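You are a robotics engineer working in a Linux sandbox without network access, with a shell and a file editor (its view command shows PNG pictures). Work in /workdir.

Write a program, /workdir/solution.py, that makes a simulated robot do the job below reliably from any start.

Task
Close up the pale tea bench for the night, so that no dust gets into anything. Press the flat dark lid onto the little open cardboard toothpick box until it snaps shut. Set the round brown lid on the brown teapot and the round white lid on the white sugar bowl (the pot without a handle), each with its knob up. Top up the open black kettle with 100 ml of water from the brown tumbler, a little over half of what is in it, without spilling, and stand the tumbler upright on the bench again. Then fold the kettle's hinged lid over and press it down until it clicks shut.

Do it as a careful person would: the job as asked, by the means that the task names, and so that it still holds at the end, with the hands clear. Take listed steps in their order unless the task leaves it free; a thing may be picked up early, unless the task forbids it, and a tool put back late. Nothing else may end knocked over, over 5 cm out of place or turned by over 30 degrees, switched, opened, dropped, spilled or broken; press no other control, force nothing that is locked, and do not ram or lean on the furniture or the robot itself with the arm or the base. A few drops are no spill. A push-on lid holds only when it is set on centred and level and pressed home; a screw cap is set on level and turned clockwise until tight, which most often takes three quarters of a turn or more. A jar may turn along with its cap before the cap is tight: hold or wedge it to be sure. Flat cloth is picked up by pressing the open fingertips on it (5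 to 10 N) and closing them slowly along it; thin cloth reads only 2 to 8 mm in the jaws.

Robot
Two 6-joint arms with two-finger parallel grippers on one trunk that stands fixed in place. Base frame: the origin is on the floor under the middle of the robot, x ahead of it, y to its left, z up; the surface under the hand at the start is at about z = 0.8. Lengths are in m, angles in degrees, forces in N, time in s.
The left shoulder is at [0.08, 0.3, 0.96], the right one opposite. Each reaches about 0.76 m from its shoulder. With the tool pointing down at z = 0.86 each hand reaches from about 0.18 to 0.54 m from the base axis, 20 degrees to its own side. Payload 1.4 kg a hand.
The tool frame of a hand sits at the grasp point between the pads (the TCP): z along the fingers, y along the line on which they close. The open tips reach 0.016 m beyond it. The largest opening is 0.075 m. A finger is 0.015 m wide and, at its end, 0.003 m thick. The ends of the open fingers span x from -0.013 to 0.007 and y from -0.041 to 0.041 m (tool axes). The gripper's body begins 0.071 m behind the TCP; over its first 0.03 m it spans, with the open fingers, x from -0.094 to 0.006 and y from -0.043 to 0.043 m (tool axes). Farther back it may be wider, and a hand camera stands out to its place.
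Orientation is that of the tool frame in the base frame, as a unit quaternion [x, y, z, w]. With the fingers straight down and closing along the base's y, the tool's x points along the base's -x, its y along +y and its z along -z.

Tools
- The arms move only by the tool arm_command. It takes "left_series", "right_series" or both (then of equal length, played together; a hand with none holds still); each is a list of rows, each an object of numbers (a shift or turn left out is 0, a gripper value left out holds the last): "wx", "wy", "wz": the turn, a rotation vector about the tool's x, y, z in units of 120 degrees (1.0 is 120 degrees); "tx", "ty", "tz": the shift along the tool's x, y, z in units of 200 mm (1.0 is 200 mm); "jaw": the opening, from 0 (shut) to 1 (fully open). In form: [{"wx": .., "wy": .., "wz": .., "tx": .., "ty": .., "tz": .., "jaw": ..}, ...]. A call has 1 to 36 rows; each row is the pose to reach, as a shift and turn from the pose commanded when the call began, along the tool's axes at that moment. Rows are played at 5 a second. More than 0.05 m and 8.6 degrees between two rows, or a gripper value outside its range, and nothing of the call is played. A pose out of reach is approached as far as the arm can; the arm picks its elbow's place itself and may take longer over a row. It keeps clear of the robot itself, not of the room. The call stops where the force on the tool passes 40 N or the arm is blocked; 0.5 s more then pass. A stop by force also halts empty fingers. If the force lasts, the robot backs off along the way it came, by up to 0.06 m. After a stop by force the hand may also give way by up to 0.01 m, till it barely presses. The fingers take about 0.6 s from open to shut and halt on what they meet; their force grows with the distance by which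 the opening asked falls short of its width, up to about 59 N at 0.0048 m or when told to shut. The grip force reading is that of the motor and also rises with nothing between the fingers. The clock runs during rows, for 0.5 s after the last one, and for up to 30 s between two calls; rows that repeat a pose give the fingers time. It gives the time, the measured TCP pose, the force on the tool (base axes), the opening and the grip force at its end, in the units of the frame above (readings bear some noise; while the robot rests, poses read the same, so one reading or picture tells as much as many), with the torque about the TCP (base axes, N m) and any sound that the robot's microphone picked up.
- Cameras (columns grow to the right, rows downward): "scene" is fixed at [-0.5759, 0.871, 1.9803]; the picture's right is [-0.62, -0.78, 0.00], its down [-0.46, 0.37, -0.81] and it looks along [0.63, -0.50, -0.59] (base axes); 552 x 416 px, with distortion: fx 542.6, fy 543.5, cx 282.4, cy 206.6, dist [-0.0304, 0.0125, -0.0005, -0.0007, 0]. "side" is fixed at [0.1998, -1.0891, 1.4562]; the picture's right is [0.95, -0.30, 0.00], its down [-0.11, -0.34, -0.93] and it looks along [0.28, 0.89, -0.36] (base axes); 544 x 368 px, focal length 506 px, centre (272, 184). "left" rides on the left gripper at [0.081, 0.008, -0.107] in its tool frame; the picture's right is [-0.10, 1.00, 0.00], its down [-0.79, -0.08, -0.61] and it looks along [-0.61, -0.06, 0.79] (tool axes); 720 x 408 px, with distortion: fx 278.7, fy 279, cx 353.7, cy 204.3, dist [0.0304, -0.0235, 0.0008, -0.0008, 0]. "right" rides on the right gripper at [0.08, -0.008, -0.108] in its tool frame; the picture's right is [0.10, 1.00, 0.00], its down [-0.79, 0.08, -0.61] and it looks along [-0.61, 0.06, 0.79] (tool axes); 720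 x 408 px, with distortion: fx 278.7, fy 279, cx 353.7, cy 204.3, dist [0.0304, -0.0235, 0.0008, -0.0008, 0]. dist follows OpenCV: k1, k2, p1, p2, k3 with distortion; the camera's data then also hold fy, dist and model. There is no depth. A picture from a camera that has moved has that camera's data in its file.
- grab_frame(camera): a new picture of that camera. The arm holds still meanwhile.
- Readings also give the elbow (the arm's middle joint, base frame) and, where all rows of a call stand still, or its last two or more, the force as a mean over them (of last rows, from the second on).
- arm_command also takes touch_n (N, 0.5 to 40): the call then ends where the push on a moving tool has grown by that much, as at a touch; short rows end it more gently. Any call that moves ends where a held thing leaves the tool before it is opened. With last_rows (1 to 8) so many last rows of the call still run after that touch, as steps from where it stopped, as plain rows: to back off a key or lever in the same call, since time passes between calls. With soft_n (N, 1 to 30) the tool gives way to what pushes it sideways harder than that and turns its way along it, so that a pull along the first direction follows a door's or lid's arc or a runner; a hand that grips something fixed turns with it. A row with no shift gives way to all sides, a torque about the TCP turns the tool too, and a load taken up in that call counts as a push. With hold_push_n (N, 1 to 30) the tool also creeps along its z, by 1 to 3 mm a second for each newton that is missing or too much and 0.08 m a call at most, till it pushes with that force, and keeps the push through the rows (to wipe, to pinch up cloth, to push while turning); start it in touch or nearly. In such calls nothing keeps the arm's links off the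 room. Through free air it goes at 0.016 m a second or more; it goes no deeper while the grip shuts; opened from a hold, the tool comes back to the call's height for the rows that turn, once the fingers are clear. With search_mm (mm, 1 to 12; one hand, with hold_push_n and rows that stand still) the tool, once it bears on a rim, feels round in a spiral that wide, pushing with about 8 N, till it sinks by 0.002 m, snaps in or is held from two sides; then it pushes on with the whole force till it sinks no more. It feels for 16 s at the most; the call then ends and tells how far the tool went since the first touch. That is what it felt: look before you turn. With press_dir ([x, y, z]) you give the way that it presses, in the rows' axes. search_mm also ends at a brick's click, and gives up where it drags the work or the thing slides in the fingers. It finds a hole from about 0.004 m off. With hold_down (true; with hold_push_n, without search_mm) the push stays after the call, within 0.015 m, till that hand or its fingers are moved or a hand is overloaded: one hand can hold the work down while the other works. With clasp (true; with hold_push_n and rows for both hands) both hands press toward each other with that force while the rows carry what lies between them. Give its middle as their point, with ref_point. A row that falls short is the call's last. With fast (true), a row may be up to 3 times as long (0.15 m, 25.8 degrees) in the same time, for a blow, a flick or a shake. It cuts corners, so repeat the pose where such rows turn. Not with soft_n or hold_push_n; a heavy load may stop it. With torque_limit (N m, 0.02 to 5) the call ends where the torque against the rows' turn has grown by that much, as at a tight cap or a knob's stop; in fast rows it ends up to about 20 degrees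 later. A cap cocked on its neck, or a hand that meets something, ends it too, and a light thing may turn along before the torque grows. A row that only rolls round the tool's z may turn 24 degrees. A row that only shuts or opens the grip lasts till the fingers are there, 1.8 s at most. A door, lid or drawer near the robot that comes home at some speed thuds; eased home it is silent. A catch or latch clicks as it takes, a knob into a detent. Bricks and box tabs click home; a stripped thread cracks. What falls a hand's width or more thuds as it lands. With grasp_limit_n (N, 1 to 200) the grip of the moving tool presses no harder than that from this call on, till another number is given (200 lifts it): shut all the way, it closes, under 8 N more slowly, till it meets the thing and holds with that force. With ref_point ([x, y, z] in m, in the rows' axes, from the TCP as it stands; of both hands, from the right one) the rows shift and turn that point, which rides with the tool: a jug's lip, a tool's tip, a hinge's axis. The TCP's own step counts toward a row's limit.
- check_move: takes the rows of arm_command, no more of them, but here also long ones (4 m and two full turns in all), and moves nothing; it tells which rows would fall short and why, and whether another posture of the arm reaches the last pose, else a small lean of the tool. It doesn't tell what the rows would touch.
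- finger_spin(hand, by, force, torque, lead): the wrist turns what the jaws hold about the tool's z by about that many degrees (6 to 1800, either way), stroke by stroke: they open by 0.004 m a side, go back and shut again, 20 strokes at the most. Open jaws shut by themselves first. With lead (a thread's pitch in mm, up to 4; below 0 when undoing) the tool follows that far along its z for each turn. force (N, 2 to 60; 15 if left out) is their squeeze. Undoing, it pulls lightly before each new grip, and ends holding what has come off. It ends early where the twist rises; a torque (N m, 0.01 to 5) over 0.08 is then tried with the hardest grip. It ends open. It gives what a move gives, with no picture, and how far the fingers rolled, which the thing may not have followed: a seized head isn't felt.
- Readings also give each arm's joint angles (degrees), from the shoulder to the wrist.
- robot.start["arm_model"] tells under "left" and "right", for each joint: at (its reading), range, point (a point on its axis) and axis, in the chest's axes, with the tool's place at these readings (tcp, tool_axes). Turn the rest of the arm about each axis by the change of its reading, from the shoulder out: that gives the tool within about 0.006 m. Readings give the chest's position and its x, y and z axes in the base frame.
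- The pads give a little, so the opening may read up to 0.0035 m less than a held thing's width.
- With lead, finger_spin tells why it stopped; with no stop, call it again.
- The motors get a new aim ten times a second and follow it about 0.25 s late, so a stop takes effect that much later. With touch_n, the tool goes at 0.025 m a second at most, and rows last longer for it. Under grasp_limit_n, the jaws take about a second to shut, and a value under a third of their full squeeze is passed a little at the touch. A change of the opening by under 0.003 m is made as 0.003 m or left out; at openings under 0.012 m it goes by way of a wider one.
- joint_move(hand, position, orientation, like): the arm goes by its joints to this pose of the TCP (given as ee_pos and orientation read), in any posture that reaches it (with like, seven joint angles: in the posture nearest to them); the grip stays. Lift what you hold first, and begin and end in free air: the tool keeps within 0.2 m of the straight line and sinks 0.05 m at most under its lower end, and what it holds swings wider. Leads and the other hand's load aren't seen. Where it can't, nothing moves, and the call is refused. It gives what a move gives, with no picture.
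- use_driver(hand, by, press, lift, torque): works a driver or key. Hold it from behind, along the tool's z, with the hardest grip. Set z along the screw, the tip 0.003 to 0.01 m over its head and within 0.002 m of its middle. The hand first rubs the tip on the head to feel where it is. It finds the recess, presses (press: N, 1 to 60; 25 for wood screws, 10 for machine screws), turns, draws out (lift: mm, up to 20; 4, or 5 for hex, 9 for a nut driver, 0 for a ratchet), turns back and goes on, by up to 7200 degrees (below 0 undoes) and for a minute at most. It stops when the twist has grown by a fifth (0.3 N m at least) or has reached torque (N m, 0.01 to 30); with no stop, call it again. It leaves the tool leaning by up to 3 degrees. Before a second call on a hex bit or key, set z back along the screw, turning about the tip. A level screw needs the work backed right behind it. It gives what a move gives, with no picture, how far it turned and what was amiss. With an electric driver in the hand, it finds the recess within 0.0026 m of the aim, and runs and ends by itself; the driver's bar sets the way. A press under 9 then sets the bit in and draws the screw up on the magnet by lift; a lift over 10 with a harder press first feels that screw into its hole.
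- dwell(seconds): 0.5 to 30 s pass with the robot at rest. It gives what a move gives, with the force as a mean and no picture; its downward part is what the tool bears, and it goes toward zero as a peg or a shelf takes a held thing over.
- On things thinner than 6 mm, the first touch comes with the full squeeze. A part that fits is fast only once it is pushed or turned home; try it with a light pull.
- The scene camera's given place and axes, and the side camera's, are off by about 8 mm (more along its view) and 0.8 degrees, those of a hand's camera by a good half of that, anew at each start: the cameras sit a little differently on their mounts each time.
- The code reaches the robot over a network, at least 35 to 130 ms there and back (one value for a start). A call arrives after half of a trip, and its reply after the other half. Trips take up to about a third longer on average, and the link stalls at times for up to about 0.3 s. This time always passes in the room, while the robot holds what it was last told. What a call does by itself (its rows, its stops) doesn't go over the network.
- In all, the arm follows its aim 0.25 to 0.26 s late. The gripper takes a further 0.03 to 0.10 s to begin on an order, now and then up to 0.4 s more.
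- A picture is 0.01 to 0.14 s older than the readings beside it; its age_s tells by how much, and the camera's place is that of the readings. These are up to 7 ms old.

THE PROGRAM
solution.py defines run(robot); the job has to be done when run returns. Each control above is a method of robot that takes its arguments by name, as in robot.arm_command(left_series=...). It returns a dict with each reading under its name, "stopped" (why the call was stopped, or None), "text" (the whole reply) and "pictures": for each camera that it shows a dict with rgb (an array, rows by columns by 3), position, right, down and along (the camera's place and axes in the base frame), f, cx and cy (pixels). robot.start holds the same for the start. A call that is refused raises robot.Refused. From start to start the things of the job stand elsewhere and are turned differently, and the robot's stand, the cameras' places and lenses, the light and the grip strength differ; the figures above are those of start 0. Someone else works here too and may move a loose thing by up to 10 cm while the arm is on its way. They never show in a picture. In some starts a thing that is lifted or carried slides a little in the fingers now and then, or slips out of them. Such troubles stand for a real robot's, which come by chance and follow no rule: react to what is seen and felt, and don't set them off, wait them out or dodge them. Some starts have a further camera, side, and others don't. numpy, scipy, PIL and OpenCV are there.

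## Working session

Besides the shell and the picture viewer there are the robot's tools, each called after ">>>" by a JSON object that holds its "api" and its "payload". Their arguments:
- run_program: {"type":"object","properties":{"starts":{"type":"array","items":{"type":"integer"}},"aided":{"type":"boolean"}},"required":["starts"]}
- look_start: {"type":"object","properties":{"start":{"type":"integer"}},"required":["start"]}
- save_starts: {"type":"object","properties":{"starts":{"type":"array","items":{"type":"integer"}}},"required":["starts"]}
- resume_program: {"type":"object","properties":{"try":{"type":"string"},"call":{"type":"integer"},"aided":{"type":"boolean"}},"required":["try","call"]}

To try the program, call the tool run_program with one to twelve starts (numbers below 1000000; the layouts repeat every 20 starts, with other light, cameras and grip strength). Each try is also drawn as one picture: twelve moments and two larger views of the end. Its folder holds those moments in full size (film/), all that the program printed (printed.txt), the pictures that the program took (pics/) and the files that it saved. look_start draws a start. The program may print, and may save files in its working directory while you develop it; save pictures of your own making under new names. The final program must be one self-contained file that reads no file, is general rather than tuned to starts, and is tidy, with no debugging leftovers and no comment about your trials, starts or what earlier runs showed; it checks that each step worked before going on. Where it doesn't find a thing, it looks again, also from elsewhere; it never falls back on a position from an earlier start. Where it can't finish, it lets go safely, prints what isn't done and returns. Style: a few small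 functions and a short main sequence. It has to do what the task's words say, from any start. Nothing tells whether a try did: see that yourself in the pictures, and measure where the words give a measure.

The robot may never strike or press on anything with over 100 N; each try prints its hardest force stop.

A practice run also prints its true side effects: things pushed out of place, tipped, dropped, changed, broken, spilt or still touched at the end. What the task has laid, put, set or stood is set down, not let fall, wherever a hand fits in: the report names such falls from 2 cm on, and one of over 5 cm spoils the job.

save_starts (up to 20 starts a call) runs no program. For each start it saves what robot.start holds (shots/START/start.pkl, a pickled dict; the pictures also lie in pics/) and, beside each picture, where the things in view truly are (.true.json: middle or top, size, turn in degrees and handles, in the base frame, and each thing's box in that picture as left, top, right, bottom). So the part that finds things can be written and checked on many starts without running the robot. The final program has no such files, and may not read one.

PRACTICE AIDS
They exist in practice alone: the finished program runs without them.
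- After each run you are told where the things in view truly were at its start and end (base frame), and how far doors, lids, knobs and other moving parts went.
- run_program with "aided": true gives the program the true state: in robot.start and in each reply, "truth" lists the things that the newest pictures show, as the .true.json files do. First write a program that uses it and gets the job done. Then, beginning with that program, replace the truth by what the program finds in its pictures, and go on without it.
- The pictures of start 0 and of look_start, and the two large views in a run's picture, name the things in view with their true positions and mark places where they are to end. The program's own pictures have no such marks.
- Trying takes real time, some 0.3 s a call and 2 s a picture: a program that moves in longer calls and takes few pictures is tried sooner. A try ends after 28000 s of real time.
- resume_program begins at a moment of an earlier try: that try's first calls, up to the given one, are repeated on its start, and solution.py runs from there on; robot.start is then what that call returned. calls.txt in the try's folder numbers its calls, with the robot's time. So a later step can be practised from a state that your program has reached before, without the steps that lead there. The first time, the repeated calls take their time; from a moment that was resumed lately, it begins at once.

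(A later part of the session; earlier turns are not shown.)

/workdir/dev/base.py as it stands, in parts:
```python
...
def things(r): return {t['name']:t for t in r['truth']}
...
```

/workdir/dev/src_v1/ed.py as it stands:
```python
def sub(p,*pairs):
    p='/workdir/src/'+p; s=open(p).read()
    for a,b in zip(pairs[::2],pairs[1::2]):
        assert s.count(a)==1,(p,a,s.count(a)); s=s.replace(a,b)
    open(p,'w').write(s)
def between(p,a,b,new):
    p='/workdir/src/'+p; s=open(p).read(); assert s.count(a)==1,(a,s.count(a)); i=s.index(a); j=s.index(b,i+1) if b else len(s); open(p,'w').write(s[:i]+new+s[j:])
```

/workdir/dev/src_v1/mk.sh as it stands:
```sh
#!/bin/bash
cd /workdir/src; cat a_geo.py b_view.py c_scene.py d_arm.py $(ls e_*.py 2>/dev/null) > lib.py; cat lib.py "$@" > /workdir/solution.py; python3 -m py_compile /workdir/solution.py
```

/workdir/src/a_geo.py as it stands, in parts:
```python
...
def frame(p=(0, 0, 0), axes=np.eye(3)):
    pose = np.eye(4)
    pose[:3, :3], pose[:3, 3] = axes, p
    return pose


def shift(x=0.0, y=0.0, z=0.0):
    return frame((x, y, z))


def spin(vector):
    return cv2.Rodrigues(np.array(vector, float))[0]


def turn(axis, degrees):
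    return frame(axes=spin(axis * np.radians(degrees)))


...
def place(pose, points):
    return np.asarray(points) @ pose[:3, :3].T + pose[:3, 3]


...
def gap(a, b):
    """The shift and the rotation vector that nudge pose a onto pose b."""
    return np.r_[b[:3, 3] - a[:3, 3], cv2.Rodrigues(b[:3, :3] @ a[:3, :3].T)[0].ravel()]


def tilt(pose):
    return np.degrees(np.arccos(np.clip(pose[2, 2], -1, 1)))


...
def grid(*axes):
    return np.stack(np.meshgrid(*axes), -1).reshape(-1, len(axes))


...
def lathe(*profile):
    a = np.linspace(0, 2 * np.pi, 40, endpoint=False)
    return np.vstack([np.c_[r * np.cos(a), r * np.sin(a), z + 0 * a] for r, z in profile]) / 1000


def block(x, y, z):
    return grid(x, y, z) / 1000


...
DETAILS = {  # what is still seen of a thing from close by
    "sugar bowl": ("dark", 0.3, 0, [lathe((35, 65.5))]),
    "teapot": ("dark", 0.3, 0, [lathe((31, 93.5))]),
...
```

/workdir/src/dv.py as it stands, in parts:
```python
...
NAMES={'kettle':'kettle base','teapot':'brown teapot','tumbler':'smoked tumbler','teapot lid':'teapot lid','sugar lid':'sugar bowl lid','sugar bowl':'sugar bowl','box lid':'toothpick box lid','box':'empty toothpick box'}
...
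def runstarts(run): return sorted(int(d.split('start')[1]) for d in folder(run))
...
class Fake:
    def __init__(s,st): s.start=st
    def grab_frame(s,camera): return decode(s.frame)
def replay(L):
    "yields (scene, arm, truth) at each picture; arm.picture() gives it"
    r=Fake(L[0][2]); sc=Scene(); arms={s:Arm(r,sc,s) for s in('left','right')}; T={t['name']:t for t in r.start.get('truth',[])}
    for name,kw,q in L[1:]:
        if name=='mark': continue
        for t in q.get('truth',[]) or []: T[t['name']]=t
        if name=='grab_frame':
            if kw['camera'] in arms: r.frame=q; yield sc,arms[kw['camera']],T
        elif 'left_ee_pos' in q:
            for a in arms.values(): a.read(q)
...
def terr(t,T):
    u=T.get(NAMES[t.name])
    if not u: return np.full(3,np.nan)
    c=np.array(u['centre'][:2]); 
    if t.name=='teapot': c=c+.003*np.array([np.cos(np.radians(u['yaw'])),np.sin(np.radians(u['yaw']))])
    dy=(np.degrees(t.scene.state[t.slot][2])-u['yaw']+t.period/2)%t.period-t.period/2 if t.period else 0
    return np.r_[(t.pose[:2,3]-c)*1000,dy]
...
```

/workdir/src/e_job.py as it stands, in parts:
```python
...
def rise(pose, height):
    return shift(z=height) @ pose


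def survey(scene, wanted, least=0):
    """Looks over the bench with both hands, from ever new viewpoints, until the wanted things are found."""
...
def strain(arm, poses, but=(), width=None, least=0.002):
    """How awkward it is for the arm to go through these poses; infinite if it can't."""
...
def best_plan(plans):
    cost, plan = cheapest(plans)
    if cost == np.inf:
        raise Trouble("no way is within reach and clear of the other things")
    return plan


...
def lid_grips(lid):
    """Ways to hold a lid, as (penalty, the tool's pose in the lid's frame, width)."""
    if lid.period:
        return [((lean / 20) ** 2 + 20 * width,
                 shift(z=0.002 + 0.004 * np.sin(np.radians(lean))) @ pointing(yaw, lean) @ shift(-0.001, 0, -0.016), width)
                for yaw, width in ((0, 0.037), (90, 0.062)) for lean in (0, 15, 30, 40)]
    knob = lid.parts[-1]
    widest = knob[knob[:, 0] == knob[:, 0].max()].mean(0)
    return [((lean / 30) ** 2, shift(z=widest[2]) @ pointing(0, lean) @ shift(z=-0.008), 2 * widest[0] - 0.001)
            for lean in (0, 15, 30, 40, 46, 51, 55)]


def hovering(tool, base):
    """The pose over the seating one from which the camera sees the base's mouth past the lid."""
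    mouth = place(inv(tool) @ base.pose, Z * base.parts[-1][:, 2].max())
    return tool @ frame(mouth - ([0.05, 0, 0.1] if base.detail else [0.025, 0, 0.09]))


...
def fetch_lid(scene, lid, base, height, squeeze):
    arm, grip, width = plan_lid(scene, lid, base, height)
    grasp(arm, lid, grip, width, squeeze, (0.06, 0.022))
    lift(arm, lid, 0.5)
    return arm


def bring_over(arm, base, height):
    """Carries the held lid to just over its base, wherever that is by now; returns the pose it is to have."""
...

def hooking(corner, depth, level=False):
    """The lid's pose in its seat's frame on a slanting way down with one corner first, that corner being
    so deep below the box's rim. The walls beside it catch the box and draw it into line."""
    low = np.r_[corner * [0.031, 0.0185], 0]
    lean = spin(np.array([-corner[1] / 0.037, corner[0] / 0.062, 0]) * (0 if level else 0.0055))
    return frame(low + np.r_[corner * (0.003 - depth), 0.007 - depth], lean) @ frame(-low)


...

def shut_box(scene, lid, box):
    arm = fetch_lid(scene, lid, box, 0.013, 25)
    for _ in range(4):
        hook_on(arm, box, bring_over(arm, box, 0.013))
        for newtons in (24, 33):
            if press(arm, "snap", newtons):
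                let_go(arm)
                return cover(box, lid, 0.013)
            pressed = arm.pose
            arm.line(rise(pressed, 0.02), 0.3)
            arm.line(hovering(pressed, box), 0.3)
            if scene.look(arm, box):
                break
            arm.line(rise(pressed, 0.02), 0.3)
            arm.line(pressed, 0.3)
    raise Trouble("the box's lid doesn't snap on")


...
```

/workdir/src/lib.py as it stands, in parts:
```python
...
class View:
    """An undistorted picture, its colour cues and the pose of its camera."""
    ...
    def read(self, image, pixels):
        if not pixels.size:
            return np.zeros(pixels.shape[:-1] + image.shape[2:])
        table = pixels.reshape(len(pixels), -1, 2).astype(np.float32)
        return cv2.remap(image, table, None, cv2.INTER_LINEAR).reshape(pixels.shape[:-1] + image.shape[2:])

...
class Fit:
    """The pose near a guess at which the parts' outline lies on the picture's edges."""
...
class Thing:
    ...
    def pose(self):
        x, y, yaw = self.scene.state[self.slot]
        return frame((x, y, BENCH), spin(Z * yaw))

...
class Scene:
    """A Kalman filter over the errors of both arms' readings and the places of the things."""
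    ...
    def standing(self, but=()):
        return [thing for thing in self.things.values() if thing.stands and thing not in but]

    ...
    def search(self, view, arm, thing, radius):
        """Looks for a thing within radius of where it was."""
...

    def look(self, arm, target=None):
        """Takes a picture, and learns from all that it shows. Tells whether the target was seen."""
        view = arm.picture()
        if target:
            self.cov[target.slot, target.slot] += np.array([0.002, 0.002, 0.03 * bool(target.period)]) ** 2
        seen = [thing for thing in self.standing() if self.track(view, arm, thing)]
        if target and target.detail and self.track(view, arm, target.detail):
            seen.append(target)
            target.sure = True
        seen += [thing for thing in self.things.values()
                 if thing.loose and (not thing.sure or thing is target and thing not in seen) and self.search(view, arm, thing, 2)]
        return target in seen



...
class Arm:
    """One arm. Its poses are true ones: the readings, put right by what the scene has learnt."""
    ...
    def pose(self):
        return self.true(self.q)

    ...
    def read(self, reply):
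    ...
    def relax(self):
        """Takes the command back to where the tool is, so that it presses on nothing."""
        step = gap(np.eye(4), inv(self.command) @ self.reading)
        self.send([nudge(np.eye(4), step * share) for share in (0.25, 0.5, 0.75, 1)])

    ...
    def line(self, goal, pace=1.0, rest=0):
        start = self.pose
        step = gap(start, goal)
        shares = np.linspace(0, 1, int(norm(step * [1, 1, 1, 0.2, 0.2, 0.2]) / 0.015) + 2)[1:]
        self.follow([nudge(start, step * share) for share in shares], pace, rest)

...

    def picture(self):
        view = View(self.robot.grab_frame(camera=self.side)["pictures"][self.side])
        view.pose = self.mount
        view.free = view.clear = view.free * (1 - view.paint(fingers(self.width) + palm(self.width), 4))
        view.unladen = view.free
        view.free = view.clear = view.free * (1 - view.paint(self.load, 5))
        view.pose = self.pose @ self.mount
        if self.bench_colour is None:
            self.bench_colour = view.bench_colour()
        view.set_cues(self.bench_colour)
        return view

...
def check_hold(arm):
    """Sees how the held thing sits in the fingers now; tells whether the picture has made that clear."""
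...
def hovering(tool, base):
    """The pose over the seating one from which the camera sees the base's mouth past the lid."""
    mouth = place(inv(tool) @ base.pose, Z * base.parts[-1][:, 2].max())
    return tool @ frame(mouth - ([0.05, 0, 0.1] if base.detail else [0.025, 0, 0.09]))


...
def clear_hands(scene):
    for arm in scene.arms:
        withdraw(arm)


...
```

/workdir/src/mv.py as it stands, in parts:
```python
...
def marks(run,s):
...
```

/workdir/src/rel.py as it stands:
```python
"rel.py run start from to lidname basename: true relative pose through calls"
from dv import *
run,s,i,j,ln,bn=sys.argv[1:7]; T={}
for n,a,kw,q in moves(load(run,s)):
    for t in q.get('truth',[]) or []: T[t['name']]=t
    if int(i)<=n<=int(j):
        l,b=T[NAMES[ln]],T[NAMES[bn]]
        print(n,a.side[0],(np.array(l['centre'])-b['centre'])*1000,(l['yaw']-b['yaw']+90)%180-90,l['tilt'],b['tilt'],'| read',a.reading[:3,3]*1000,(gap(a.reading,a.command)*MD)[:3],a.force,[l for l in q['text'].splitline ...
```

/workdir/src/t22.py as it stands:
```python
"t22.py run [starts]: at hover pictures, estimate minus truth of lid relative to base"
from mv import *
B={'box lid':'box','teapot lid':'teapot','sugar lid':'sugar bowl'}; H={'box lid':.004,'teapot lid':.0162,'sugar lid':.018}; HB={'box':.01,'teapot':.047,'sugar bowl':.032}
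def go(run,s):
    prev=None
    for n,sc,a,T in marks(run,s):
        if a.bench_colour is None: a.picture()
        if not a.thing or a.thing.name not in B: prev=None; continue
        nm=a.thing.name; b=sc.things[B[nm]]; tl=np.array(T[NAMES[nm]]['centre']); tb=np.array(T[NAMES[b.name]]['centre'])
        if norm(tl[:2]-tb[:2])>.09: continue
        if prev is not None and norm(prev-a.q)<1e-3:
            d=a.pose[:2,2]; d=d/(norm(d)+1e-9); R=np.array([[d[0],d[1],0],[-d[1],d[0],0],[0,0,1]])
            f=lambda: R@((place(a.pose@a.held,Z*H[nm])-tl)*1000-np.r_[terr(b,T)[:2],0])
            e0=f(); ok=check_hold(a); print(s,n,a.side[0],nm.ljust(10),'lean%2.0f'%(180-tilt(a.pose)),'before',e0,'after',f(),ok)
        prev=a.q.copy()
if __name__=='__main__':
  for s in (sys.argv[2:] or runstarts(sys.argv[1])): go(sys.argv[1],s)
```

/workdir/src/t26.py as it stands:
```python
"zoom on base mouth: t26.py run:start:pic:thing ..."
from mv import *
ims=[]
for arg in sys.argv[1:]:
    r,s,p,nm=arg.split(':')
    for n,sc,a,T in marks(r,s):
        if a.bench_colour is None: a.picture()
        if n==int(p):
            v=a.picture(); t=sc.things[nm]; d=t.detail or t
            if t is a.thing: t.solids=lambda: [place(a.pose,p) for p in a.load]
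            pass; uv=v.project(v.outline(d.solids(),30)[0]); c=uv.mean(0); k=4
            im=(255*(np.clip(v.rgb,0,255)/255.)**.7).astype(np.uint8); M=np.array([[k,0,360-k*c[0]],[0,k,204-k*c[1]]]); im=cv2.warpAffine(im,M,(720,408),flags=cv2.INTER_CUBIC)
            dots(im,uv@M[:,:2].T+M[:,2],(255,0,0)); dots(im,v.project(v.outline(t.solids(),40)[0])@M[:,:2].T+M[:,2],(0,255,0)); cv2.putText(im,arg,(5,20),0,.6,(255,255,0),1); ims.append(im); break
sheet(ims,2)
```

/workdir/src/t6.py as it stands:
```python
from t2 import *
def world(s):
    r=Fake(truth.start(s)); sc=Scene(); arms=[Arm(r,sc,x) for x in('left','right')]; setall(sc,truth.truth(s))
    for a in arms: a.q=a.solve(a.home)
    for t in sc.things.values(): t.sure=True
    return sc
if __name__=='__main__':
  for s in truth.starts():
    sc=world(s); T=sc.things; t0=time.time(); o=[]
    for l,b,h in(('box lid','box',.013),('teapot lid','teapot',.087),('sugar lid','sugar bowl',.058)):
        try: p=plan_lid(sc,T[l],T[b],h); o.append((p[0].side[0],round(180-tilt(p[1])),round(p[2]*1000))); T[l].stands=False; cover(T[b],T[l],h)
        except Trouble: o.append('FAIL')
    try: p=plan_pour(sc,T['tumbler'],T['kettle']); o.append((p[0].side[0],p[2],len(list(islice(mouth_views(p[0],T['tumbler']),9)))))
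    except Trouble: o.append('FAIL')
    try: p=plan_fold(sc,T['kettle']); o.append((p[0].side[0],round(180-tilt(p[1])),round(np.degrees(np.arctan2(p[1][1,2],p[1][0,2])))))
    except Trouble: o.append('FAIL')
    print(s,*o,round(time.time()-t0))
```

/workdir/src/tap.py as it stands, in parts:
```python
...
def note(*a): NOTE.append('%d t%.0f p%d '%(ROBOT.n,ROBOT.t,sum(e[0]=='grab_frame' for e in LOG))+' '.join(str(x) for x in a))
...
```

View /workdir/view/a.png

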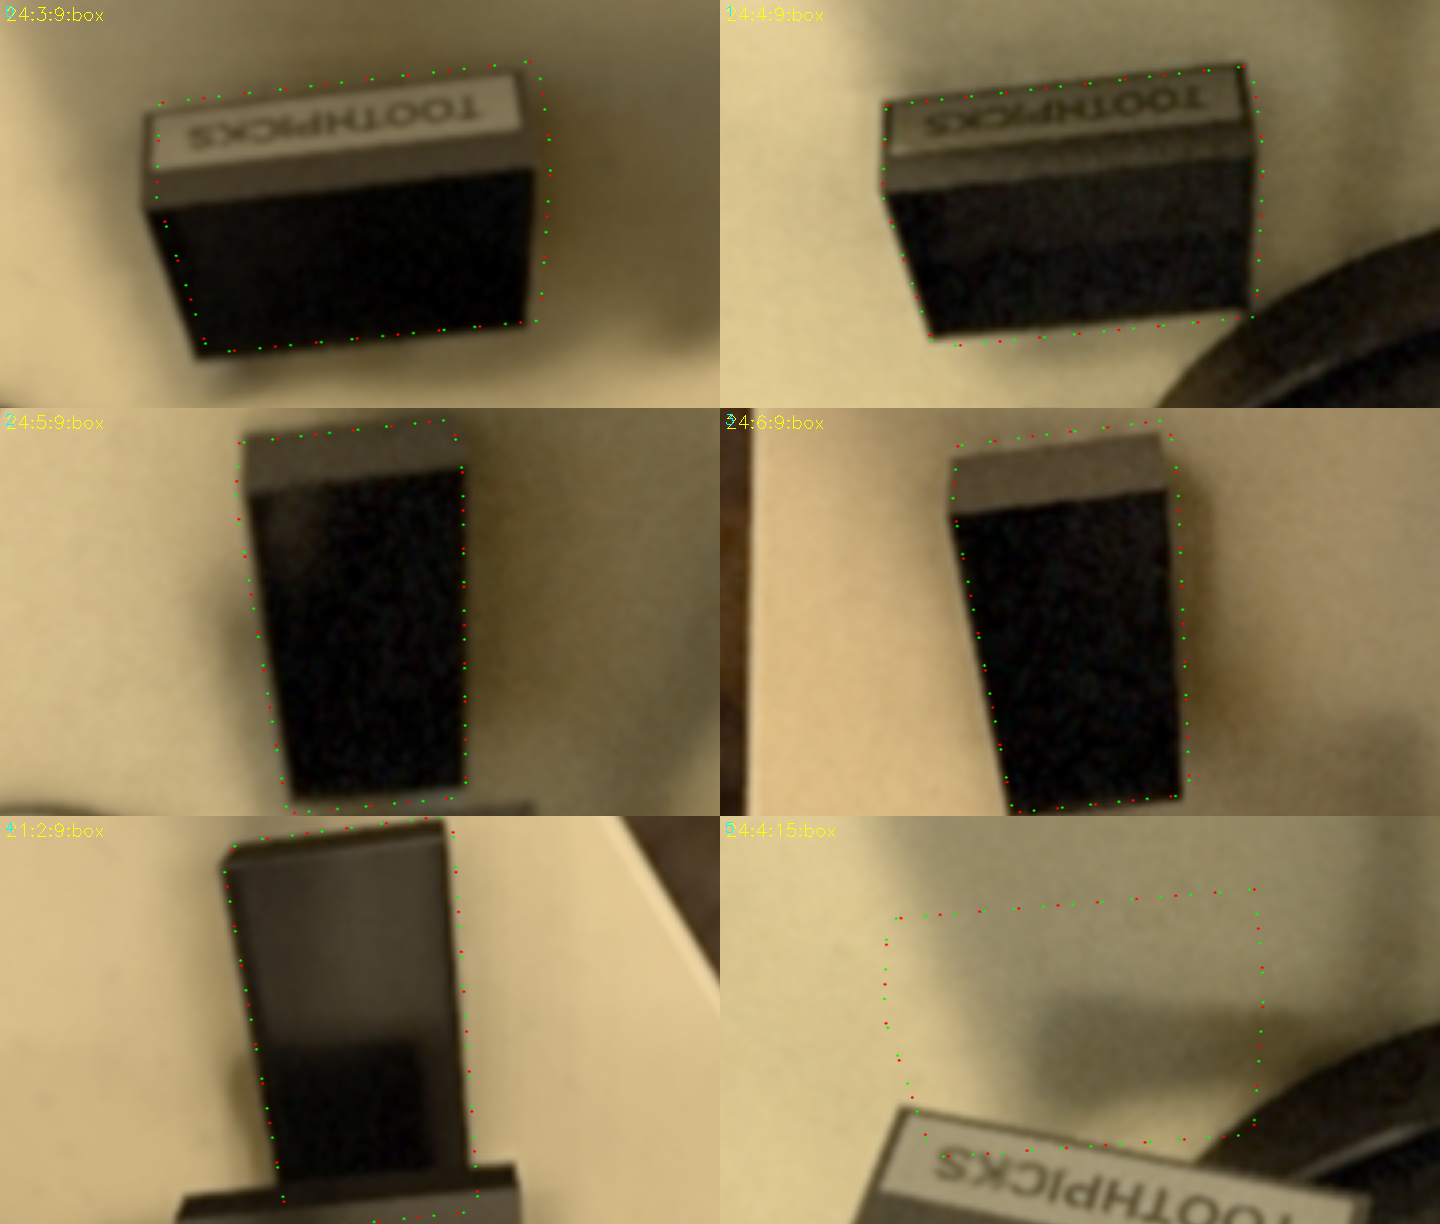

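```bash
cd /workdir/src; python3 - <<'E'
from ed import *
between('c_scene.py','    def look(self',None,'''    def look(self, arm, target=None):
        """Takes a picture, and learns from all that it shows. Tells whether the target was seen."""
        view, seen = arm.picture(), False
        for thing in self.standing([target]):
            self.track(view, arm, thing)
        if target:
            self.cov[target.slot, target.slot] += np.array([0.002, 0.002, 0.03 * bool(target.period)]) ** 2
            seen = any([self.track(view, arm, shape) for shape in (target.detail, target) if shape])
            target.sure |= seen
        for thing in self.things.values():
            if thing.loose and (not thing.sure or thing is target and not seen):
                seen |= self.search(view, arm, thing, 2) and thing is target
        return seen
''')
sub('a_geo.py','''    "sugar bowl": ("dark", 0.3, 0, [lathe((35, 65.5))]),''','''    "box": ("dark", 0.3, 180, [block((-29.8, 29.8), (-17.3, 17.3), [20])]),
    "sugar bowl": ("dark", 0.3, 0, [lathe((35, 65.5))]),''')
sub('e_job.py','([0.05, 0, 0.1] if base.detail else [0.025, 0, 0.09])','([0.025, 0, 0.09] if base.period else [0.05, 0, 0.1])')
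sub('d_arm.py','''    def picture(self):
        view = View(self.robot.grab_frame(camera=self.side)["pictures"][self.side])
''','''    def picture(self):
        """A view from the hand's camera, taken again if the arm was still creeping."""
        for _ in range(3):
            before, picture = self.reading, self.robot.grab_frame(camera=self.side)["pictures"][self.side]
            self.read(self.robot.dwell(seconds=0.5))
            if norm(gap(before, self.reading)[:3]) < 0.0007:
                break
        view = View(picture)
''')
sub('dv.py','''    def grab_frame(s,camera)''','''    def dwell(s,seconds): return None
    def grab_frame(s,camera)''','''def replay(L):''','''_read=Arm.read
Arm.read=lambda a,r: r and _read(a,r)
def replay(L):''')
E
./mk.sh tap.py; cat > t29.py <<'E'
"t29.py thing runs..: re-run look at first hover picture; relative error of lid and base"
from t22 import *
import lib
_F=lib.Fit.good; Q=[]
def good(s,*a):
    r=_F(s,*a); Q.append('q%.2f/%.2f/%.1f'%(s.quality,s.shown,s.strain)); return r
lib.Fit.good=good
_T=Scene.track
def track(s,v,a,t):
    n=len(Q); r=_T(s,v,a,t)
    if t.name!=sys.argv[1]: del Q[n:]
    return r
Scene.track=track
def go(run,s):
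    prev=None; k=0
    for n,sc,a,T in marks(run,s):
        if a.bench_colour is None: a.picture()
        if not a.thing or B.get(a.thing.name)!=sys.argv[1]: prev=None; continue
        nm=a.thing.name; b=sc.things[B[nm]]; tl=np.array(T[NAMES[nm]]['centre']); tb=np.array(T[NAMES[b.name]]['centre'])
        if norm(tl[:2]-tb[:2])>.09 or k>1: continue
        if prev is None or norm(prev-a.q)>1e-2:
            k+=1; d=a.pose[:2,2]; d=d/(norm(d)+1e-9); R=np.array([[d[0],d[1],0],[-d[1],d[0],0],[0,0,1]])
            f=lambda: R@((place(a.pose@a.held,Z*H[nm])-tl)*1000-np.r_[terr(b,T)[:2],0])
            Q.clear(); e0=f(); seen=sc.look(a,b); q=' '.join(Q[:2]); e1=f(); ok=check_hold(a); print(run,s,n,'lean%2.0f'%(180-tilt(a.pose)),e0,seen,q,e1,ok,f(),'yaw %.1f'%terr(b,T)[2])
        prev=a.q.copy()
for r in sys.argv[2:]:
  for s in runstarts(r): go(r,s)
E
python3 t29.py box 18 19 20 21 24 2>&1 | tail -30;  python3 t29.py "sugar bowl" 21 24;  python3 t29.py teapot 21 24
```

```text
18 2 9 lean 0 [ 0.4 -0.5  0.3] True q0.96/0.78/1.3 q0.74/0.78/2.4 [ 0.3 -3.6  0.2] True [-0.1 -3.1  0.6] yaw -0.7
Traceback (most recent call last):
  File "/workdir/src/t29.py", line 27, in <module>
    for s in runstarts(r): go(r,s)
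                           ~~^^^^^
  File "/workdir/src/t29.py", line 16, in go
    for n,sc,a,T in marks(run,s):
                    ~~~~~^^^^^^^
  File "/workdir/src/mv.py", line 4, in marks
    L=load(run,s); r=Fake(L[0][2]); sc=Scene(); arms={x:Arm(r,sc,x) for x in('left','right')}; T={t['name']:t for t in r.start.get('truth',[])}; n=0
  File "/workdir/src/dv.py", line 8, in load
    def load(run,s=None): return pickle.load(open(folder(run,s)[0]+'/log.pkl','rb'))
                                             ~~~~^^^^^^^^^^^^^^^^^^^^^^^^^^^^^^^^^^
FileNotFoundError: [Errno 2] No such file or directory: '/workdir/runs/019_start2/log.pkl'
21 2 19 lean51 [0.5 2.2 0.7] True q0.83/1.00/0.9 q0.90/0.48/0.3 [ 2.1  2.1 -0.7] True [ 1.8  1.3 -0.1] yaw 0.0
21 2 21 lean51 [1.8 3.8 1.2] True q0.77/1.00/1.8 q0.88/0.51/0.4 [ 2.9  1.6 -1.2] True [ 2.2  1.4 -0.9] yaw 0.0
24 3 108 lean51 [ 2.3 -0.3  1.1] True q0.77/1.00/0.8 q0.84/0.48/0.4 [ 3.1  1.  -0.5] True [-0.8 -0.4  0.3] yaw 0.0
24 4 22 lean40 [0.2 2.2 0.9] True q0.62/0.78/2.8 q0.95/0.51/0.5 [0.3 0.9 0.6] True [-1.8  1.3  1.2] yaw 0.0
24 5 19 lean40 [-2.1 -0.4 -0.3] True q0.86/0.78/1.1 q0.92/0.47/0.2 [ 0.3  1.3 -0.7] False [ 0.3  1.3 -0.7] yaw 0.0
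24 5 23 lean40 [0.5 0.1 0.4] True q0.85/0.81/0.5 q0.94/0.47/0.2 [ 1.   0.6 -0.1] False [ 1.   0.6 -0.1] yaw 0.0
24 6 17 lean51 [ 2.2 -2.9  0.8] True q0.80/1.00/0.6 q0.85/0.52/0.4 [ 2.2 -1.1  0.1] True [-1.3 -0.3  0.9] yaw 0.0
24 6 19 lean51 [ 1.1  3.  -0.8] True q0.78/1.00/2.0 q0.85/0.48/0.3 [3.4 0.7 2. ] True [0.1 0.4 2.6] yaw 0.0
21 2 15 lean46 [ 0.3 -1.2  0.4] True q0.76/1.00/2.2 q0.86/0.44/0.2 [ 1.7 -0.9 -0.9] True [ 1.5 -0.7 -1.1] yaw 0.0
24 3 97 lean45 [1.1 2.4 3.7] True q0.66/1.00/2.5 q0.83/0.48/0.3 [ 0.2  1.6 -1.1] True [ 0.2  0.7 -1.2] yaw 0.0
24 4 18 lean30 [ 0.3 -0.7 -0.7] True q0.96/0.72/1.0 q0.71/0.47/0.2 [ 2.3  1.5 -0.9] True [-0.6 -0.4 -0.4] yaw 0.0
24 5 13 lean29 [ 0.8 -1.3  1.1] True q0.98/0.93/0.7 q0.76/0.53/0.3 [ 0.2 -0.4 -0.2] True [ 0.3 -0.4  0.1] yaw 0.0
24 6 13 lean40 [ 2.4 -0.8  1.9] True q0.79/1.00/1.0 q0.84/0.53/0.1 [ 1.8  1.4 -0.3] True [ 1.7  0.8 -0.3] yaw 0.0
```

```bash
cd /workdir/src; python3 t29.py box 16 17 21 24 2>&1 | tail -30; python3 t26.py 18:2:9:box 21:2:9:box
```

```text
16 0 9 lean29 [-0.7 -0.1  0.6] False q1.00/0.28/0.3 q1.00/0.23/0.4 [-1.  -1.1  0.3] False [-1.  -1.1  0.3] yaw -0.4
16 0 11 lean28 [ 3.  -1.5  5.3] True q0.65/1.00/3.0 q0.31/1.00/6.5 [ 9.9 -0.3  6.1] False [ 9.9 -0.3  6.1] yaw -0.4
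17 0 9 lean30 [ 32.1 -62.6   0.3] True q0.07/1.00/0.2 q0.05/1.00/0.1 [-0.4 -0.9  1.3] False [-0.4 -0.9  1.3] yaw -0.2
17 0 12 lean29 [ 31.3 -62.3  -0. ] True q0.05/1.00/0.1 q0.04/1.00/0.1 [-1.5 -0.8  0.7] False [-1.5 -0.8  0.7] yaw -0.1
21 2 9 lean 0 [ 1.1 -1.5  1.4] True q0.97/0.74/1.0 q0.72/0.74/1.9 [ 3.3 -1.2  1. ] True [ 2.8 -0.9  0.9] yaw -0.4
24 3 9 lean30 [-1.4 -1.2  1.7] True q0.99/1.00/0.4 q0.78/1.00/0.9 [ 0.1  0.7 -0.7] True [ 0.7  0.3 -0.1] yaw 0.4
24 3 12 lean31 [-0.6 -0.1  1.4] True q0.99/1.00/0.5 q0.81/1.00/0.9 [ 0.2  0.7 -0.6] True [0.8 0.4 0.1] yaw 0.3
24 4 9 lean30 [ 0.1  0.6 -0.8] True q0.97/0.95/1.2 q0.99/0.96/1.0 [-0.2  1.   0.5] False [-0.2  1.   0.5] yaw 0.3
24 4 13 lean30 [-0.9  1.   0.2] True q0.98/0.95/0.8 q1.00/0.96/0.8 [-0.3  0.1  0.6] False [-0.3  0.1  0.6] yaw 0.2
24 5 9 lean14 [-2.   2.2  0.9] True q0.96/0.82/1.3 q0.89/0.83/1.0 [-0.3  0.9  0.9] True [-0.3  0.2  0.8] yaw -0.8
24 6 9 lean15 [-1.4 -2.4  0.8] True q1.00/0.97/0.6 q0.98/0.97/0.6 [-2.3 -1.2  0.6] True [-1.3  0.7  1.2] yaw 0.1
```

View /workdir/view/a.png

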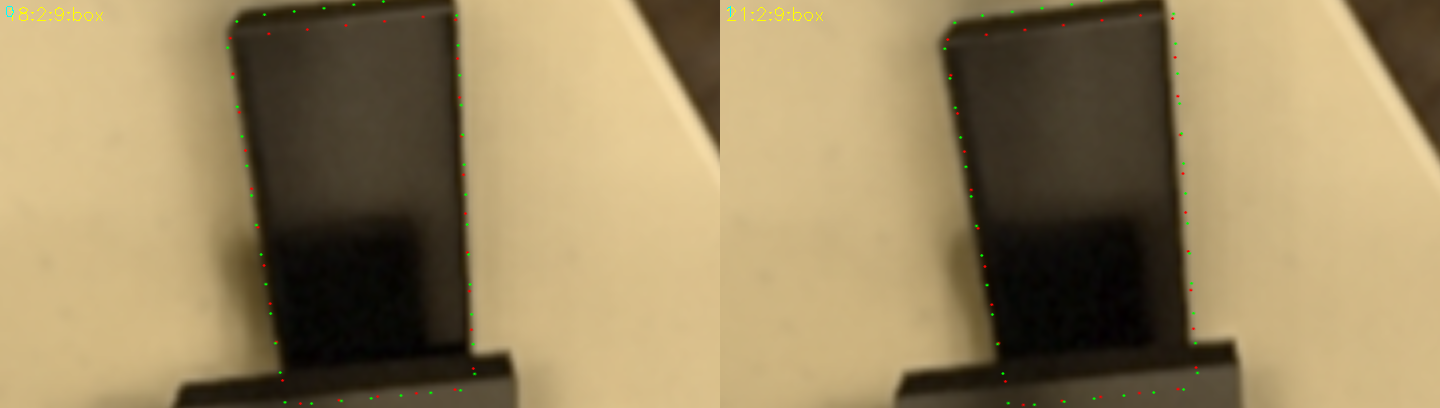

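```bash
cd /workdir/src; python3 rel.py 24 4 44 72 "box lid" box | cut -c1-130; python3 rel.py 24 5 39 50 "box lid" box | cut -c1-130; python3 rel.py 24 6 40 50 "box lid" box | cut -c1-130
```

```text
44 l [ 0. 28. 36.] 0.0 10 0 | read [442.5 259.4 854.8] [-1.3  0.4 -4.7] [-0.9  0.5  1.2] []
45 l [ 0. 20. 27.] 1.0 10 0 | read [442.1 251.7 845.8] [-0.5 -0.5 -3. ] [0.8 1.5 1.9] []
46 l [ 2. 11. 25.] 1.0 10 0 | read [444.4 242.9 843.6] [-1.8  0.5 -4.1] [0.4 1.7 1.8] []
47 l [ 1.  3. 18.] 0.0 10 0 | read [443.7 234.8 836.1] [-2.2 -0.  -4.8] [0.3 1.4 2.4] []
48 l [ 1.  1. 16.] 1.0 10 3 | read [444.8 231.4 835.5] [-3.5 -1.4 -7.9] [-1.1  1.1  3.5] []
49 l [ 2. -2. 12.] 3.0 2 4 | read [447.6 223.6 833.2] [ -7.    1.1 -13.2] [-3.3  1.7  6.2] []
50 l [ 3. -2. 12.] 4.0 1 4 | read [448.8 223.1 833.1] [-11.8   4.2 -18.2] [-3.4  1.3  7.2] []
51 l [ 3. -1. 12.] 4.0 1 4 | read [449.2 222.9 832.8] [-19.9   6.9 -26.1] [0.6 0.5 9.9] []
52 l [ 3. -2. 12.] 4.0 1 4 | read [449.4 222.4 831.8] [-28.1  10.  -33. ] [-5.   2.3 12.1] []
53 l [ 4. -2. 12.] 5.0 0 4 | read [449.8 222.  831.3] [-36.8  13.1 -40.2] [-1.7  0.8 15.1] []
54 l [ 4. -2. 12.] 5.0 1 3 | read [450.4 221.7 830.2] [-45.9  16.2 -46.5] [-3.2  1.  18.3] []
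55 l [ 4. -1. 11.] 5.0 2 2 | read [450.  221.3 829.6] [-54.4  19.6 -52.9] [-0.9  0.  21.6] []
56 l [ 4. -2. 11.] 5.0 2 2 | read [449.2 221.7 827.5] [-62.7  22.3 -57.5] [-2.8  1.9 24.2] []
57 l [ 4. -2. 12.] 5.0 2 2 | read [446.  221.8 822.9] [-68.7  25.4 -59.3] [-2.4  2.  25. ] []
58 l [ 4. -1. 12.] 5.0 3 1 | read [445.2 221.7 822.3] [-77.1  28.9 -64.6] [-3.   0.5 26.9] []
59 l [ 4. -2. 11.] 5.0 3 2 | read [452.2 219.2 831. ] [-7.   2.5 -8.7] [1.4 1.7 2.5] []
60 l [ 2. -1. 13.] 1.0 5 4 | read [442.5 220.5 835. ] [3.2 0.8 7.2] [ 0.   0.3 -1.9] []
61 l [ 0. -3. 19.] 1.0 2 18 | read [433.6 240.4 905. ] [ 1.2 -0.   6.6] [ 3.4 -2.  -1.1] []
63 l [-2. -5. 24.] 1.0 3 27 | read [454.4 220.  861.1] [-0.4 -0.7 -2.6] [-2.4 -0.2  1.4] []
64 l [ 1. -1. 13.] 1.0 3 5 | read [454.  219.3 835.1] [-2.1 -0.3 -6.2] [-3.4  1.   2.9] []
65 l [ 2. -1. 11.] 0.0 3 1 | read [452.5 219.8 830.3] [ -8.2   1.7 -10.5] [0.8 0.8 4.4] []
66 l [ 1.  0. 11.] 0.0 3 1 | read [452.5 219.8 829.8] [-16.    4.3 -18.8] [ 0.8 -0.1  7.2] []
67 l [ 1. -1. 11.] 1.0 3 1 | read [452.7 220.1 829. ] [-24.2   6.7 -26.5] [-4.   0.6 10. ] []
68 l [ 1. -1. 11.] 1.0 3 1 | read [452.7 219.8 828.5] [-32.6   9.8 -34.1] [-0.9  1.3 12.7] []
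69 l [2. 0. 8.] 1.0 4 1 | read [452.6 219.8 824.9] [-41.1  12.7 -38.4] [-2.3  1.9 14.6] []
70 l [ 2. -1.  8.] 0.0 3 0 | read [453.3 221.  823.4] [-50.8  14.5 -44.4] [-1.6  0.1 16.5] ['heard: snap']
71 l [ 1. -1.  7.] 0.0 3 1 | read [455.4 220.  825.6] [-2.1  1.  -2.2] [-4.4  0.3  2.8] []
72 l [ 1. -1.  7.] 0.0 3 1 | read [455.8 220.4 825.8] [-0.4 -0.4 -0.2] [ 0.1 -0.1 -0.1] []
39 l [-32.  -2.  38.] -2.0 10 0 | read [386.2  56.9 858.3] [ 3.8 -0.5 -1.3] [-3.2  2.  -0.4] []
40 l [-19.  -1.  28.] -1.0 10 0 | read [399.1  58.3 848.6] [ 3.7 -1.6 -2.3] [-4.3  3.1  1. ] []
41 l [-11.  -2.  22.] -1.0 10 0 | read [407.2  57.  842.4] [ 2.5 -1.8 -2. ] [-3.4  1.7  1.2] []
42 l [-4. -2. 15.] -2.0 10 0 | read [414.2  56.7 835.3] [ 4.3 -2.2 -1.5] [-3.7  2.8  0.4] []
43 l [-2. -3. 13.] -1.0 11 3 | read [421.9  54.3 834.1] [ 2.5 -0.3 -2.9] [-3.8  3.3  1.1] []
44 l [ 0.  0. 12.] 0.0 1 8 | read [428.6  55.8 834.9] [-1.2  0.2 -9.8] [-4.6  2.3  2.3] []
45 l [ 0.  0. 11.] 0.0 1 7 | read [428.3  55.5 834.4] [ -4.7   1.  -16.1] [-6.   3.6  4.9] []
46 l [ 0.  0. 11.] 0.0 1 7 | read [428.   55.5 834. ] [ -9.3   4.3 -24.6] [0.6 0.5 8.4] []
47 l [ 0.  0. 11.] 0.0 1 7 | read [428.   55.7 833.5] [-14.4   7.5 -32.8] [ 0.5 -0.9 10.9] []
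48 l [0. 0. 7.] 0.0 1 0 | read [427.   56.5 826.6] [-18.8  10.2 -34.4] [ 0.8 -0.4 12.4] ['heard: snap']
49 l [0. 0. 6.] 0.0 1 0 | read [427.8  55.9 828.3] [-0.8  0.6 -1.7] [-0.9  0.4  0.3] []
50 l [0. 0. 7.] 0.0 1 0 | read [428.2  56.3 828.7] [-0.4 -0.4 -0.4] [-1.8  0.9 -1.5] []
40 l [-13. -29.  34.] 1.0 11 0 | read [447.9 114.8 858.4] [-0.3  2.4 -1.5] [ 1.7 -3.2  0.2] []
41 l [ -8. -19.  31.] 1.0 11 0 | read [453.3 124.7 855.3] [-1.1  3.  -5.4] [ 0.5 -1.   1.2] []
42 l [ -6. -12.  21.] 1.0 11 0 | read [455.1 131.6 845.6] [-0.9  3.2 -4.6] [ 0.1 -0.4  1.4] []
43 l [-1. -1. 16.] 1.0 11 0 | read [460.2 142.4 839.7] [-1.5  1.4 -4.9] [ 0.2 -1.5  1.2] []
44 l [-1. -1. 12.] 0.0 10 0 | read [461.3 145.4 836.3] [-1.3  0.5 -4.8] [-1.1 -0.7  1.7] []
45 l [0. 0. 8.] 0.0 2 1 | read [463.5 147.4 832.5] [-0.3  1.3 -6.6] [-2.6  0.2  1.2] []
46 l [1. 0. 8.] 0.0 1 0 | read [464.2 147.3 832. ] [-0.   2.4 -8. ] [-5.   1.   2.4] []
47 l [0. 0. 7.] 0.0 1 0 | read [464.1 147.6 831. ] [ -5.3   4.3 -15.6] [-3.8  0.5  4.6] []
48 l [0. 0. 7.] 0.0 1 0 | read [463.9 147.4 829.6] [-10.6   6.7 -22.7] [-0.4 -0.1  8.8] ['heard: snap']
49 l [0. 0. 7.] 0.0 1 1 | read [464.4 147.3 831.3] [-0.5  0.1 -1.7] [-0.7 -0.3  1.1] []
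50 l [0. 0. 7.] 0.0 1 1 | read [464.4 147.3 831.5] [-0.  -0.  -0.2] [ 0.8 -0.7  0.3] []
```

```bash
cd /workdir/src; python3 - <<'E'
from ed import *
sub('e_job.py','for yaw, width in ((0, 0.037), (90, 0.062)) for lean in (0, 15, 30, 40)]','for yaw, width in ((0, 0.037), (90, 0.062)) for lean in (15, 28, 40)]')
between('e_job.py','def hooking(','def shut_box(','''def hooking(corner, depth, out, slant=1):
    """The lid's pose in its seat's frame, slanting down toward one corner that lies so many mm below
    the box's rim and outside both of its walls."""
    low = np.r_[corner * [0.031, 0.0185], 0]
    lean = spin(np.array([-corner[1] / 37, corner[0] / 62, 0]) * 5 * slant)
    return frame(low + np.r_[corner * out, 7 - depth] / 1000, lean) @ frame(-low)


HOOK = [(-20, 20), (-12, 13), (-5, 8), (1, 5.5), (7, 5), (8, 1), (8, -2.5), (8, -2.5), (7.5, -2.5, 0), (7.5, -2.5, 0)]


def hook_on(arm, box, seat):
    """Lays the held lid on the box with one corner first. The walls beside it catch the box and draw it into line."""
    way = lambda corner: [seat @ hooking(corner, *stop) @ inv(arm.held) for stop in HOOK]
    for tool in best_plan((strain(arm, way(corner)[::3], [box]), way(corner)) for corner in grid([-1, 1], [-1, 1])):
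        arm.line(tool, 0.3, rest=1)
    arm.scene.state[box.slot[:2]] = (arm.pose @ arm.held)[:2, 3]
    return (arm.pose @ arm.held)[2, 3] - seat[2, 3]


''')
E
cat > x7.py <<'E'

def rel():
    l,b=TRUTH['toothpick box lid'],TRUTH['empty toothpick box']; d=(np.array(l['centre'])-b['centre'])*1000; d=spin(-Z*np.radians(b['yaw']))@d
    return '%2.0f %2.0f %2.0f y%2.0f t%d/%d'%(*d,(l['yaw']-b['yaw']+90)%180-90,l['tilt'],b['tilt'])
def _run(robot):
    scene = Scene()
    for arm in [Arm(robot, scene, side) for side in ("left", "right")]:
        arm.line(shift(-0.02, 0, 0.04) @ arm.pose); arm.line(arm.home)
    survey(scene, scene.things.values(), least=3)
    lid,box=scene.things['box lid'],scene.things['box']
    for _ in range(3):
        try:
            clear_hands(scene); survey(scene,[lid,box]); arm=fetch_lid(scene,lid,box,.013,25); bring_over(arm,box,.013); break
        except Trouble as t: note(t)
    rng=np.random.default_rng(5); C=grid([-1,1],[-1,1])[[0,3,1,2]]
    for k in range(12):
        try: seat=bring_over(arm,box,.013)
        except Trouble as t: note(t); break
        err=np.r_[rng.normal(0,1.2,2),rng.normal(0,.7)]; seat=seat@shift(err[0]/1000,err[1]/1000)@turn(Z,err[2]); c=C[k%4]
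        tools=[seat@hooking(c,*stop)@inv(arm.held) for stop in HOOK]
        if strain(arm,tools[::3],[box])==np.inf: continue
        log=[]
        for i,t in enumerate(tools):
            arm.line(t,.3,rest=1)
            if i in(3,4,5,7,9): log.append(rel())
        note('TRIAL',c,err,' | '.join(log),'F%.0f'%arm.force[2],'up%.1f'%(((arm.pose@arm.held)[2,3]-seat[2,3])*1000),scene.heard)
        scene.state[box.slot[:2]]=(arm.pose@arm.held)[:2,3]
        if 'snap' in scene.heard: break
        arm.relax(); p=arm.pose; arm.line(rise(p,.015),.3); arm.line(hovering(p,box),.5)
        if TRUTH['empty toothpick box']['centre'][2]>.815: note('HANG'); break
E
./mk.sh tap.py x7.py; python3 t6.py 2>&1 | tail -22 | cut -c1-170
```

```text
0 ('l', 28, 62) ('r', 40, 15) ('r', 46, 18) ('l', 50, 9) ('l', 80, 90) 16
2 ('l', 15, 62) ('r', 30, 15) ('r', 51, 18) ('l', 50, 9) ('l', 80, 90) 15
3 ('l', 28, 62) ('r', 46, 15) ('r', 46, 18) ('l', 70, 9) ('l', 95, 90) 15
4 ('l', 28, 62) ('r', 30, 15) ('l', 40, 18) ('l', 50, 9) ('l', 70, 90) 15
5 ('l', 15, 37) ('r', 40, 15) ('r', 40, 18) ('l', 50, 9) ('l', 80, 90) 16
6 ('l', 15, 37) ('r', 46, 15) ('r', 55, 18) ('l', 65, 9) ('l', 80, 90) 16
7 ('l', 15, 62) ('r', 30, 15) ('r', 30, 18) ('l', 50, 9) ('r', 80, 105) 16
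8 ('l', 15, 37) ('r', 0, 15) ('r', 46, 18) ('l', 50, 9) ('r', 80, 105) 15
9 ('l', 15, 62) ('r', 40, 15) ('r', 40, 18) ('l', 50, 9) ('r', 80, 105) 14
10 ('l', 28, 37) ('r', 40, 15) ('r', 40, 18) ('l', 70, 9) ('l', 95, 90) 16
11 ('l', 15, 62) ('r', 40, 15) ('r', 30, 18) ('l', 50, 9) ('r', 80, 90) 13
12 ('l', 15, 37) ('r', 15, 15) ('l', 30, 18) ('l', 50, 9) ('l', 70, 75) 15
13 ('l', 15, 37) ('r', 46, 15) ('r', 40, 18) ('l', 50, 9) ('l', 70, 90) 15
14 ('l', 28, 62) ('r', 30, 15) ('l', 30, 18) ('l', 50, 9) ('r', 80, 90) 14
15 ('l', 15, 62) ('r', 40, 15) ('r', 40, 18) ('l', 50, 9) ('l', 80, 90) 14
16 ('l', 28, 62) ('r', 30, 15) ('r', 30, 18) ('l', 50, 9) ('l', 80, 90) 16
17 ('l', 15, 37) ('r', 40, 15) ('r', 46, 18) ('l', 65, 9) ('l', 80, 90) 18
18 ('l', 28, 62) ('r', 40, 15) ('l', 40, 18) ('l', 50, 9) ('l', 70, 90) 16
19 ('l', 15, 62) ('r', 30, 15) ('l', 40, 18) ('l', 50, 9) ('l', 70, 90) 17
```

>>> {"api": "run_program", "payload": {"starts": [4,5], "aided": true}}

```text
start 4: the program ran to its end; ended at 383 s after 301 calls; force stops 0; side effects: pick box/cap is still touched; picture: runs/025_start4/film.png
truly, at the start (base frame, m): empty toothpick box middle [0.449, 0.226, 0.81], turned -134.0 degrees; teapot lid middle [0.353, -0.185, 0.816], turned 88.0 degrees; brown teapot middle [0.526, -0.181, 0.847], turned 11.0 degrees; sugar bowl lid middle [0.39, -0.014, 0.818], turned -153.0 degrees; sugar bowl middle [0.53, 0.03, 0.832], turned 90.0 degrees; smoked tumbler middle [0.53, 0.38, 0.865], turned 90.0 degrees; kettle middle [0.59, 0.187, 0.914], turned -90.0 degrees; tea bench top [0.53, -0.05, 0.8], turned 90.0 degrees; kettle lid middle [0.591, 0.165, 1.072], turned to 82.0 degrees (shut 0.0, open 82.0); toothpick box lid middle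 [0.38, 0.28, 0.804], turned 90.0 degrees; white guest towel middle [0.424, 0.44, 0.812], its own corners [[0.478, 0.378, 0.803], [0.481, 0.383, 0.809], [0.503, 0.397, 0.807], [0.479, 0.376, 0.819]], 29% lying open; blue teacup middle [0.45, -0.45, 0.836], turned -140.0 degrees; kettle switch middle [0.493, 0.163, 0.838], turned to 0.0 degrees (shut 0.0, open 14.0); kettle base middle [0.59, 0.218, 0.811], turned -90.0 degrees; tea tray middle [0.49, -0.54, 0.825], turned 90.0 degrees; teaspoon middle [0.56, -0.55, 0.816], turned 95.0 degrees
truly, at the end (base frame, m): empty toothpick box middle [0.451, 0.239, 0.81], turned -132.0 degrees; teapot lid middle [0.353, -0.185, 0.816], turned 88.0 degrees; brown teapot middle [0.526, -0.181, 0.847], turned 11.0 degrees; sugar bowl lid middle [0.39, -0.014, 0.818], turned -153.0 degrees; sugar bowl middle [0.53, 0.03, 0.832], turned 90.0 degrees; smoked tumbler middle [0.53, 0.38, 0.865], turned 90.0 degrees; kettle middle [0.594, 0.189, 0.914], turned -93.0 degrees; tea bench top [0.53, -0.05, 0.8], turned 90.0 degrees; kettle lid middle [0.594, 0.167, 1.072], turned to 81.8 degrees (shut 0.0, open 82.0); toothpick box lid middle [0.451, 0.239, 0.816], turned 49.0 degrees; kettle switch middle [0.497, 0.169, 0.838], turned to 0.0 degrees (shut 0.0, open 14.0); kettle base middle [0.591, 0.218, 0.811], turned -90.0 degrees; white guest towel middle [0.424, 0.44, 0.812], its own corners [[0.478, 0.378, 0.803], [0.481, 0.383, 0.809], [0.503, 0.397, 0.807], [0.479, 0.376, 0.819]], 29% lying open; blue teacup middle [0.45, -0.45, 0.836], turned -140.0 degrees; kettle base cord middle [0.787, 0.344, 0.827]; tea tray middle [0.49, -0.54, 0.825], turned 90.0 degrees
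truly, parts that move: kettle lid turns from 0 (shut) to 82 (open) degrees: 82 at the start, 81.8 to 82 on the way, 81.8 at the end; kettle switch turns from 0 (shut) to 14 (open) degrees: 0 at the start, 0 to 0 on the way, 0 at the end; towel warmer switch turns from -7 (shut) to 7 (open) degrees: -7 at the start, -7 to -7 on the way, -7 at the end

start 5: the program crashed; ended at 110 s after 66 calls; force stops 0; side effects: none; picture: runs/025_start5/film.png
truly, at the start (base frame, m): empty toothpick box middle [0.421, 0.052, 0.81], turned 134.0 degrees; teapot lid middle [0.4, -0.205, 0.816], turned -101.0 degrees; brown teapot middle [0.587, -0.277, 0.847], turned -155.0 degrees; sugar bowl lid middle [0.416, -0.056, 0.818], turned -46.0 degrees; sugar bowl middle [0.58, -0.07, 0.832], turned 90.0 degrees; smoked tumbler middle [0.58, 0.28, 0.865], turned 90.0 degrees; kettle middle [0.64, 0.087, 0.914], turned -90.0 degrees; kettle lid middle [0.641, 0.065, 1.072], turned to 82.0 degrees (shut 0.0, open 82.0); white guest towel middle [0.474, 0.34, 0.812], its own corners [[0.528, 0.278, 0.803], [0.531, 0.283, 0.809], [0.553, 0.297, 0.807], [0.529, 0.276, 0.819]], 29% lying open; toothpick box lid middle [0.43, 0.18, 0.804], turned 90.0 degrees; blue teacup middle [0.5, -0.55, 0.836], turned -140.0 degrees; kettle switch middle [0.543, 0.063, 0.838], turned to 0.0 degrees (shut 0.0, open 14.0); towel warmer switch middle [0.588, 0.54, 0.834], turned to -7.0 degrees (shut -7.0, open 7.0); kettle base middle [0.64, 0.118, 0.811], turned -90.0 degrees; tea tray middle [0.54, -0.64, 0.825], turned 90.0 degrees; teaspoon middle [0.61, -0.65, 0.816], turned 95.0 degrees
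truly, at the end (base frame, m): empty toothpick box middle [0.421, 0.052, 0.81], turned 134.0 degrees; teapot lid middle [0.4, -0.205, 0.816], turned -101.0 degrees; brown teapot middle [0.587, -0.277, 0.847], turned -155.0 degrees; sugar bowl lid middle [0.416, -0.056, 0.818], turned -46.0 degrees; sugar bowl middle [0.58, -0.07, 0.832], turned 90.0 degrees; smoked tumbler middle [0.58, 0.28, 0.865], turned 90.0 degrees; kettle middle [0.64, 0.087, 0.914], turned -90.0 degrees; tea bench top [0.58, -0.15, 0.8], turned 90.0 degrees; kettle lid middle [0.641, 0.065, 1.072], turned to 82.0 degrees (shut 0.0, open 82.0); toothpick box lid middle [0.43, 0.18, 0.804], turned 90.0 degrees; white guest towel middle [0.474, 0.34, 0.812], its own corners [[0.528, 0.278, 0.803], [0.531, 0.283, 0.809], [0.553, 0.297, 0.807], [0.529, 0.276, 0.819]], 29% lying open; blue teacup middle [0.5, -0.55, 0.836], turned -140.0 degrees; kettle switch middle [0.543, 0.063, 0.838], turned to 0.0 degrees (shut 0.0, open 14.0); towel warmer switch middle [0.588, 0.54, 0.834], turned to -7.0 degrees (shut -7.0, open 7.0)
truly, parts that move: kettle lid turns from 0 (shut) to 82 (open) degrees: 82 at the start, 82 to 82 on the way, 82 at the end; kettle switch turns from 0 (shut) to 14 (open) degrees: 0 at the start, 0 to 0 on the way, 0 at the end; towel warmer switch turns from -7 (shut) to 7 (open) degrees: -7 at the start, -7 to -7 on the way, -7 at the end; dial turns from 0 (shut) to 355 (open) degrees: 0 at the start, 0 to 0 on the way, 0 at the end
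Traceback (most recent call last):
  File "solution.py", line 1268, in run
    try: _run(ROBOT)
         ~~~~^^^^^^^
  File "solution.py", line 1278, in _run
    survey(scene, scene.things.values(), least=3)
    ~~~~~~^^^^^^^^^^^^^^^^^^^^^^^^^^^^^^^^^^^^^^^
  File "solution.py", line 1241, in g
    try: r=f(*a,**k)
           ~^^^^^^^^
  File "solution.py", line 717, in survey
    raise Trouble("can't find the " + " or the ".join(missing))
<run_path>.Trouble: can't find the box
```

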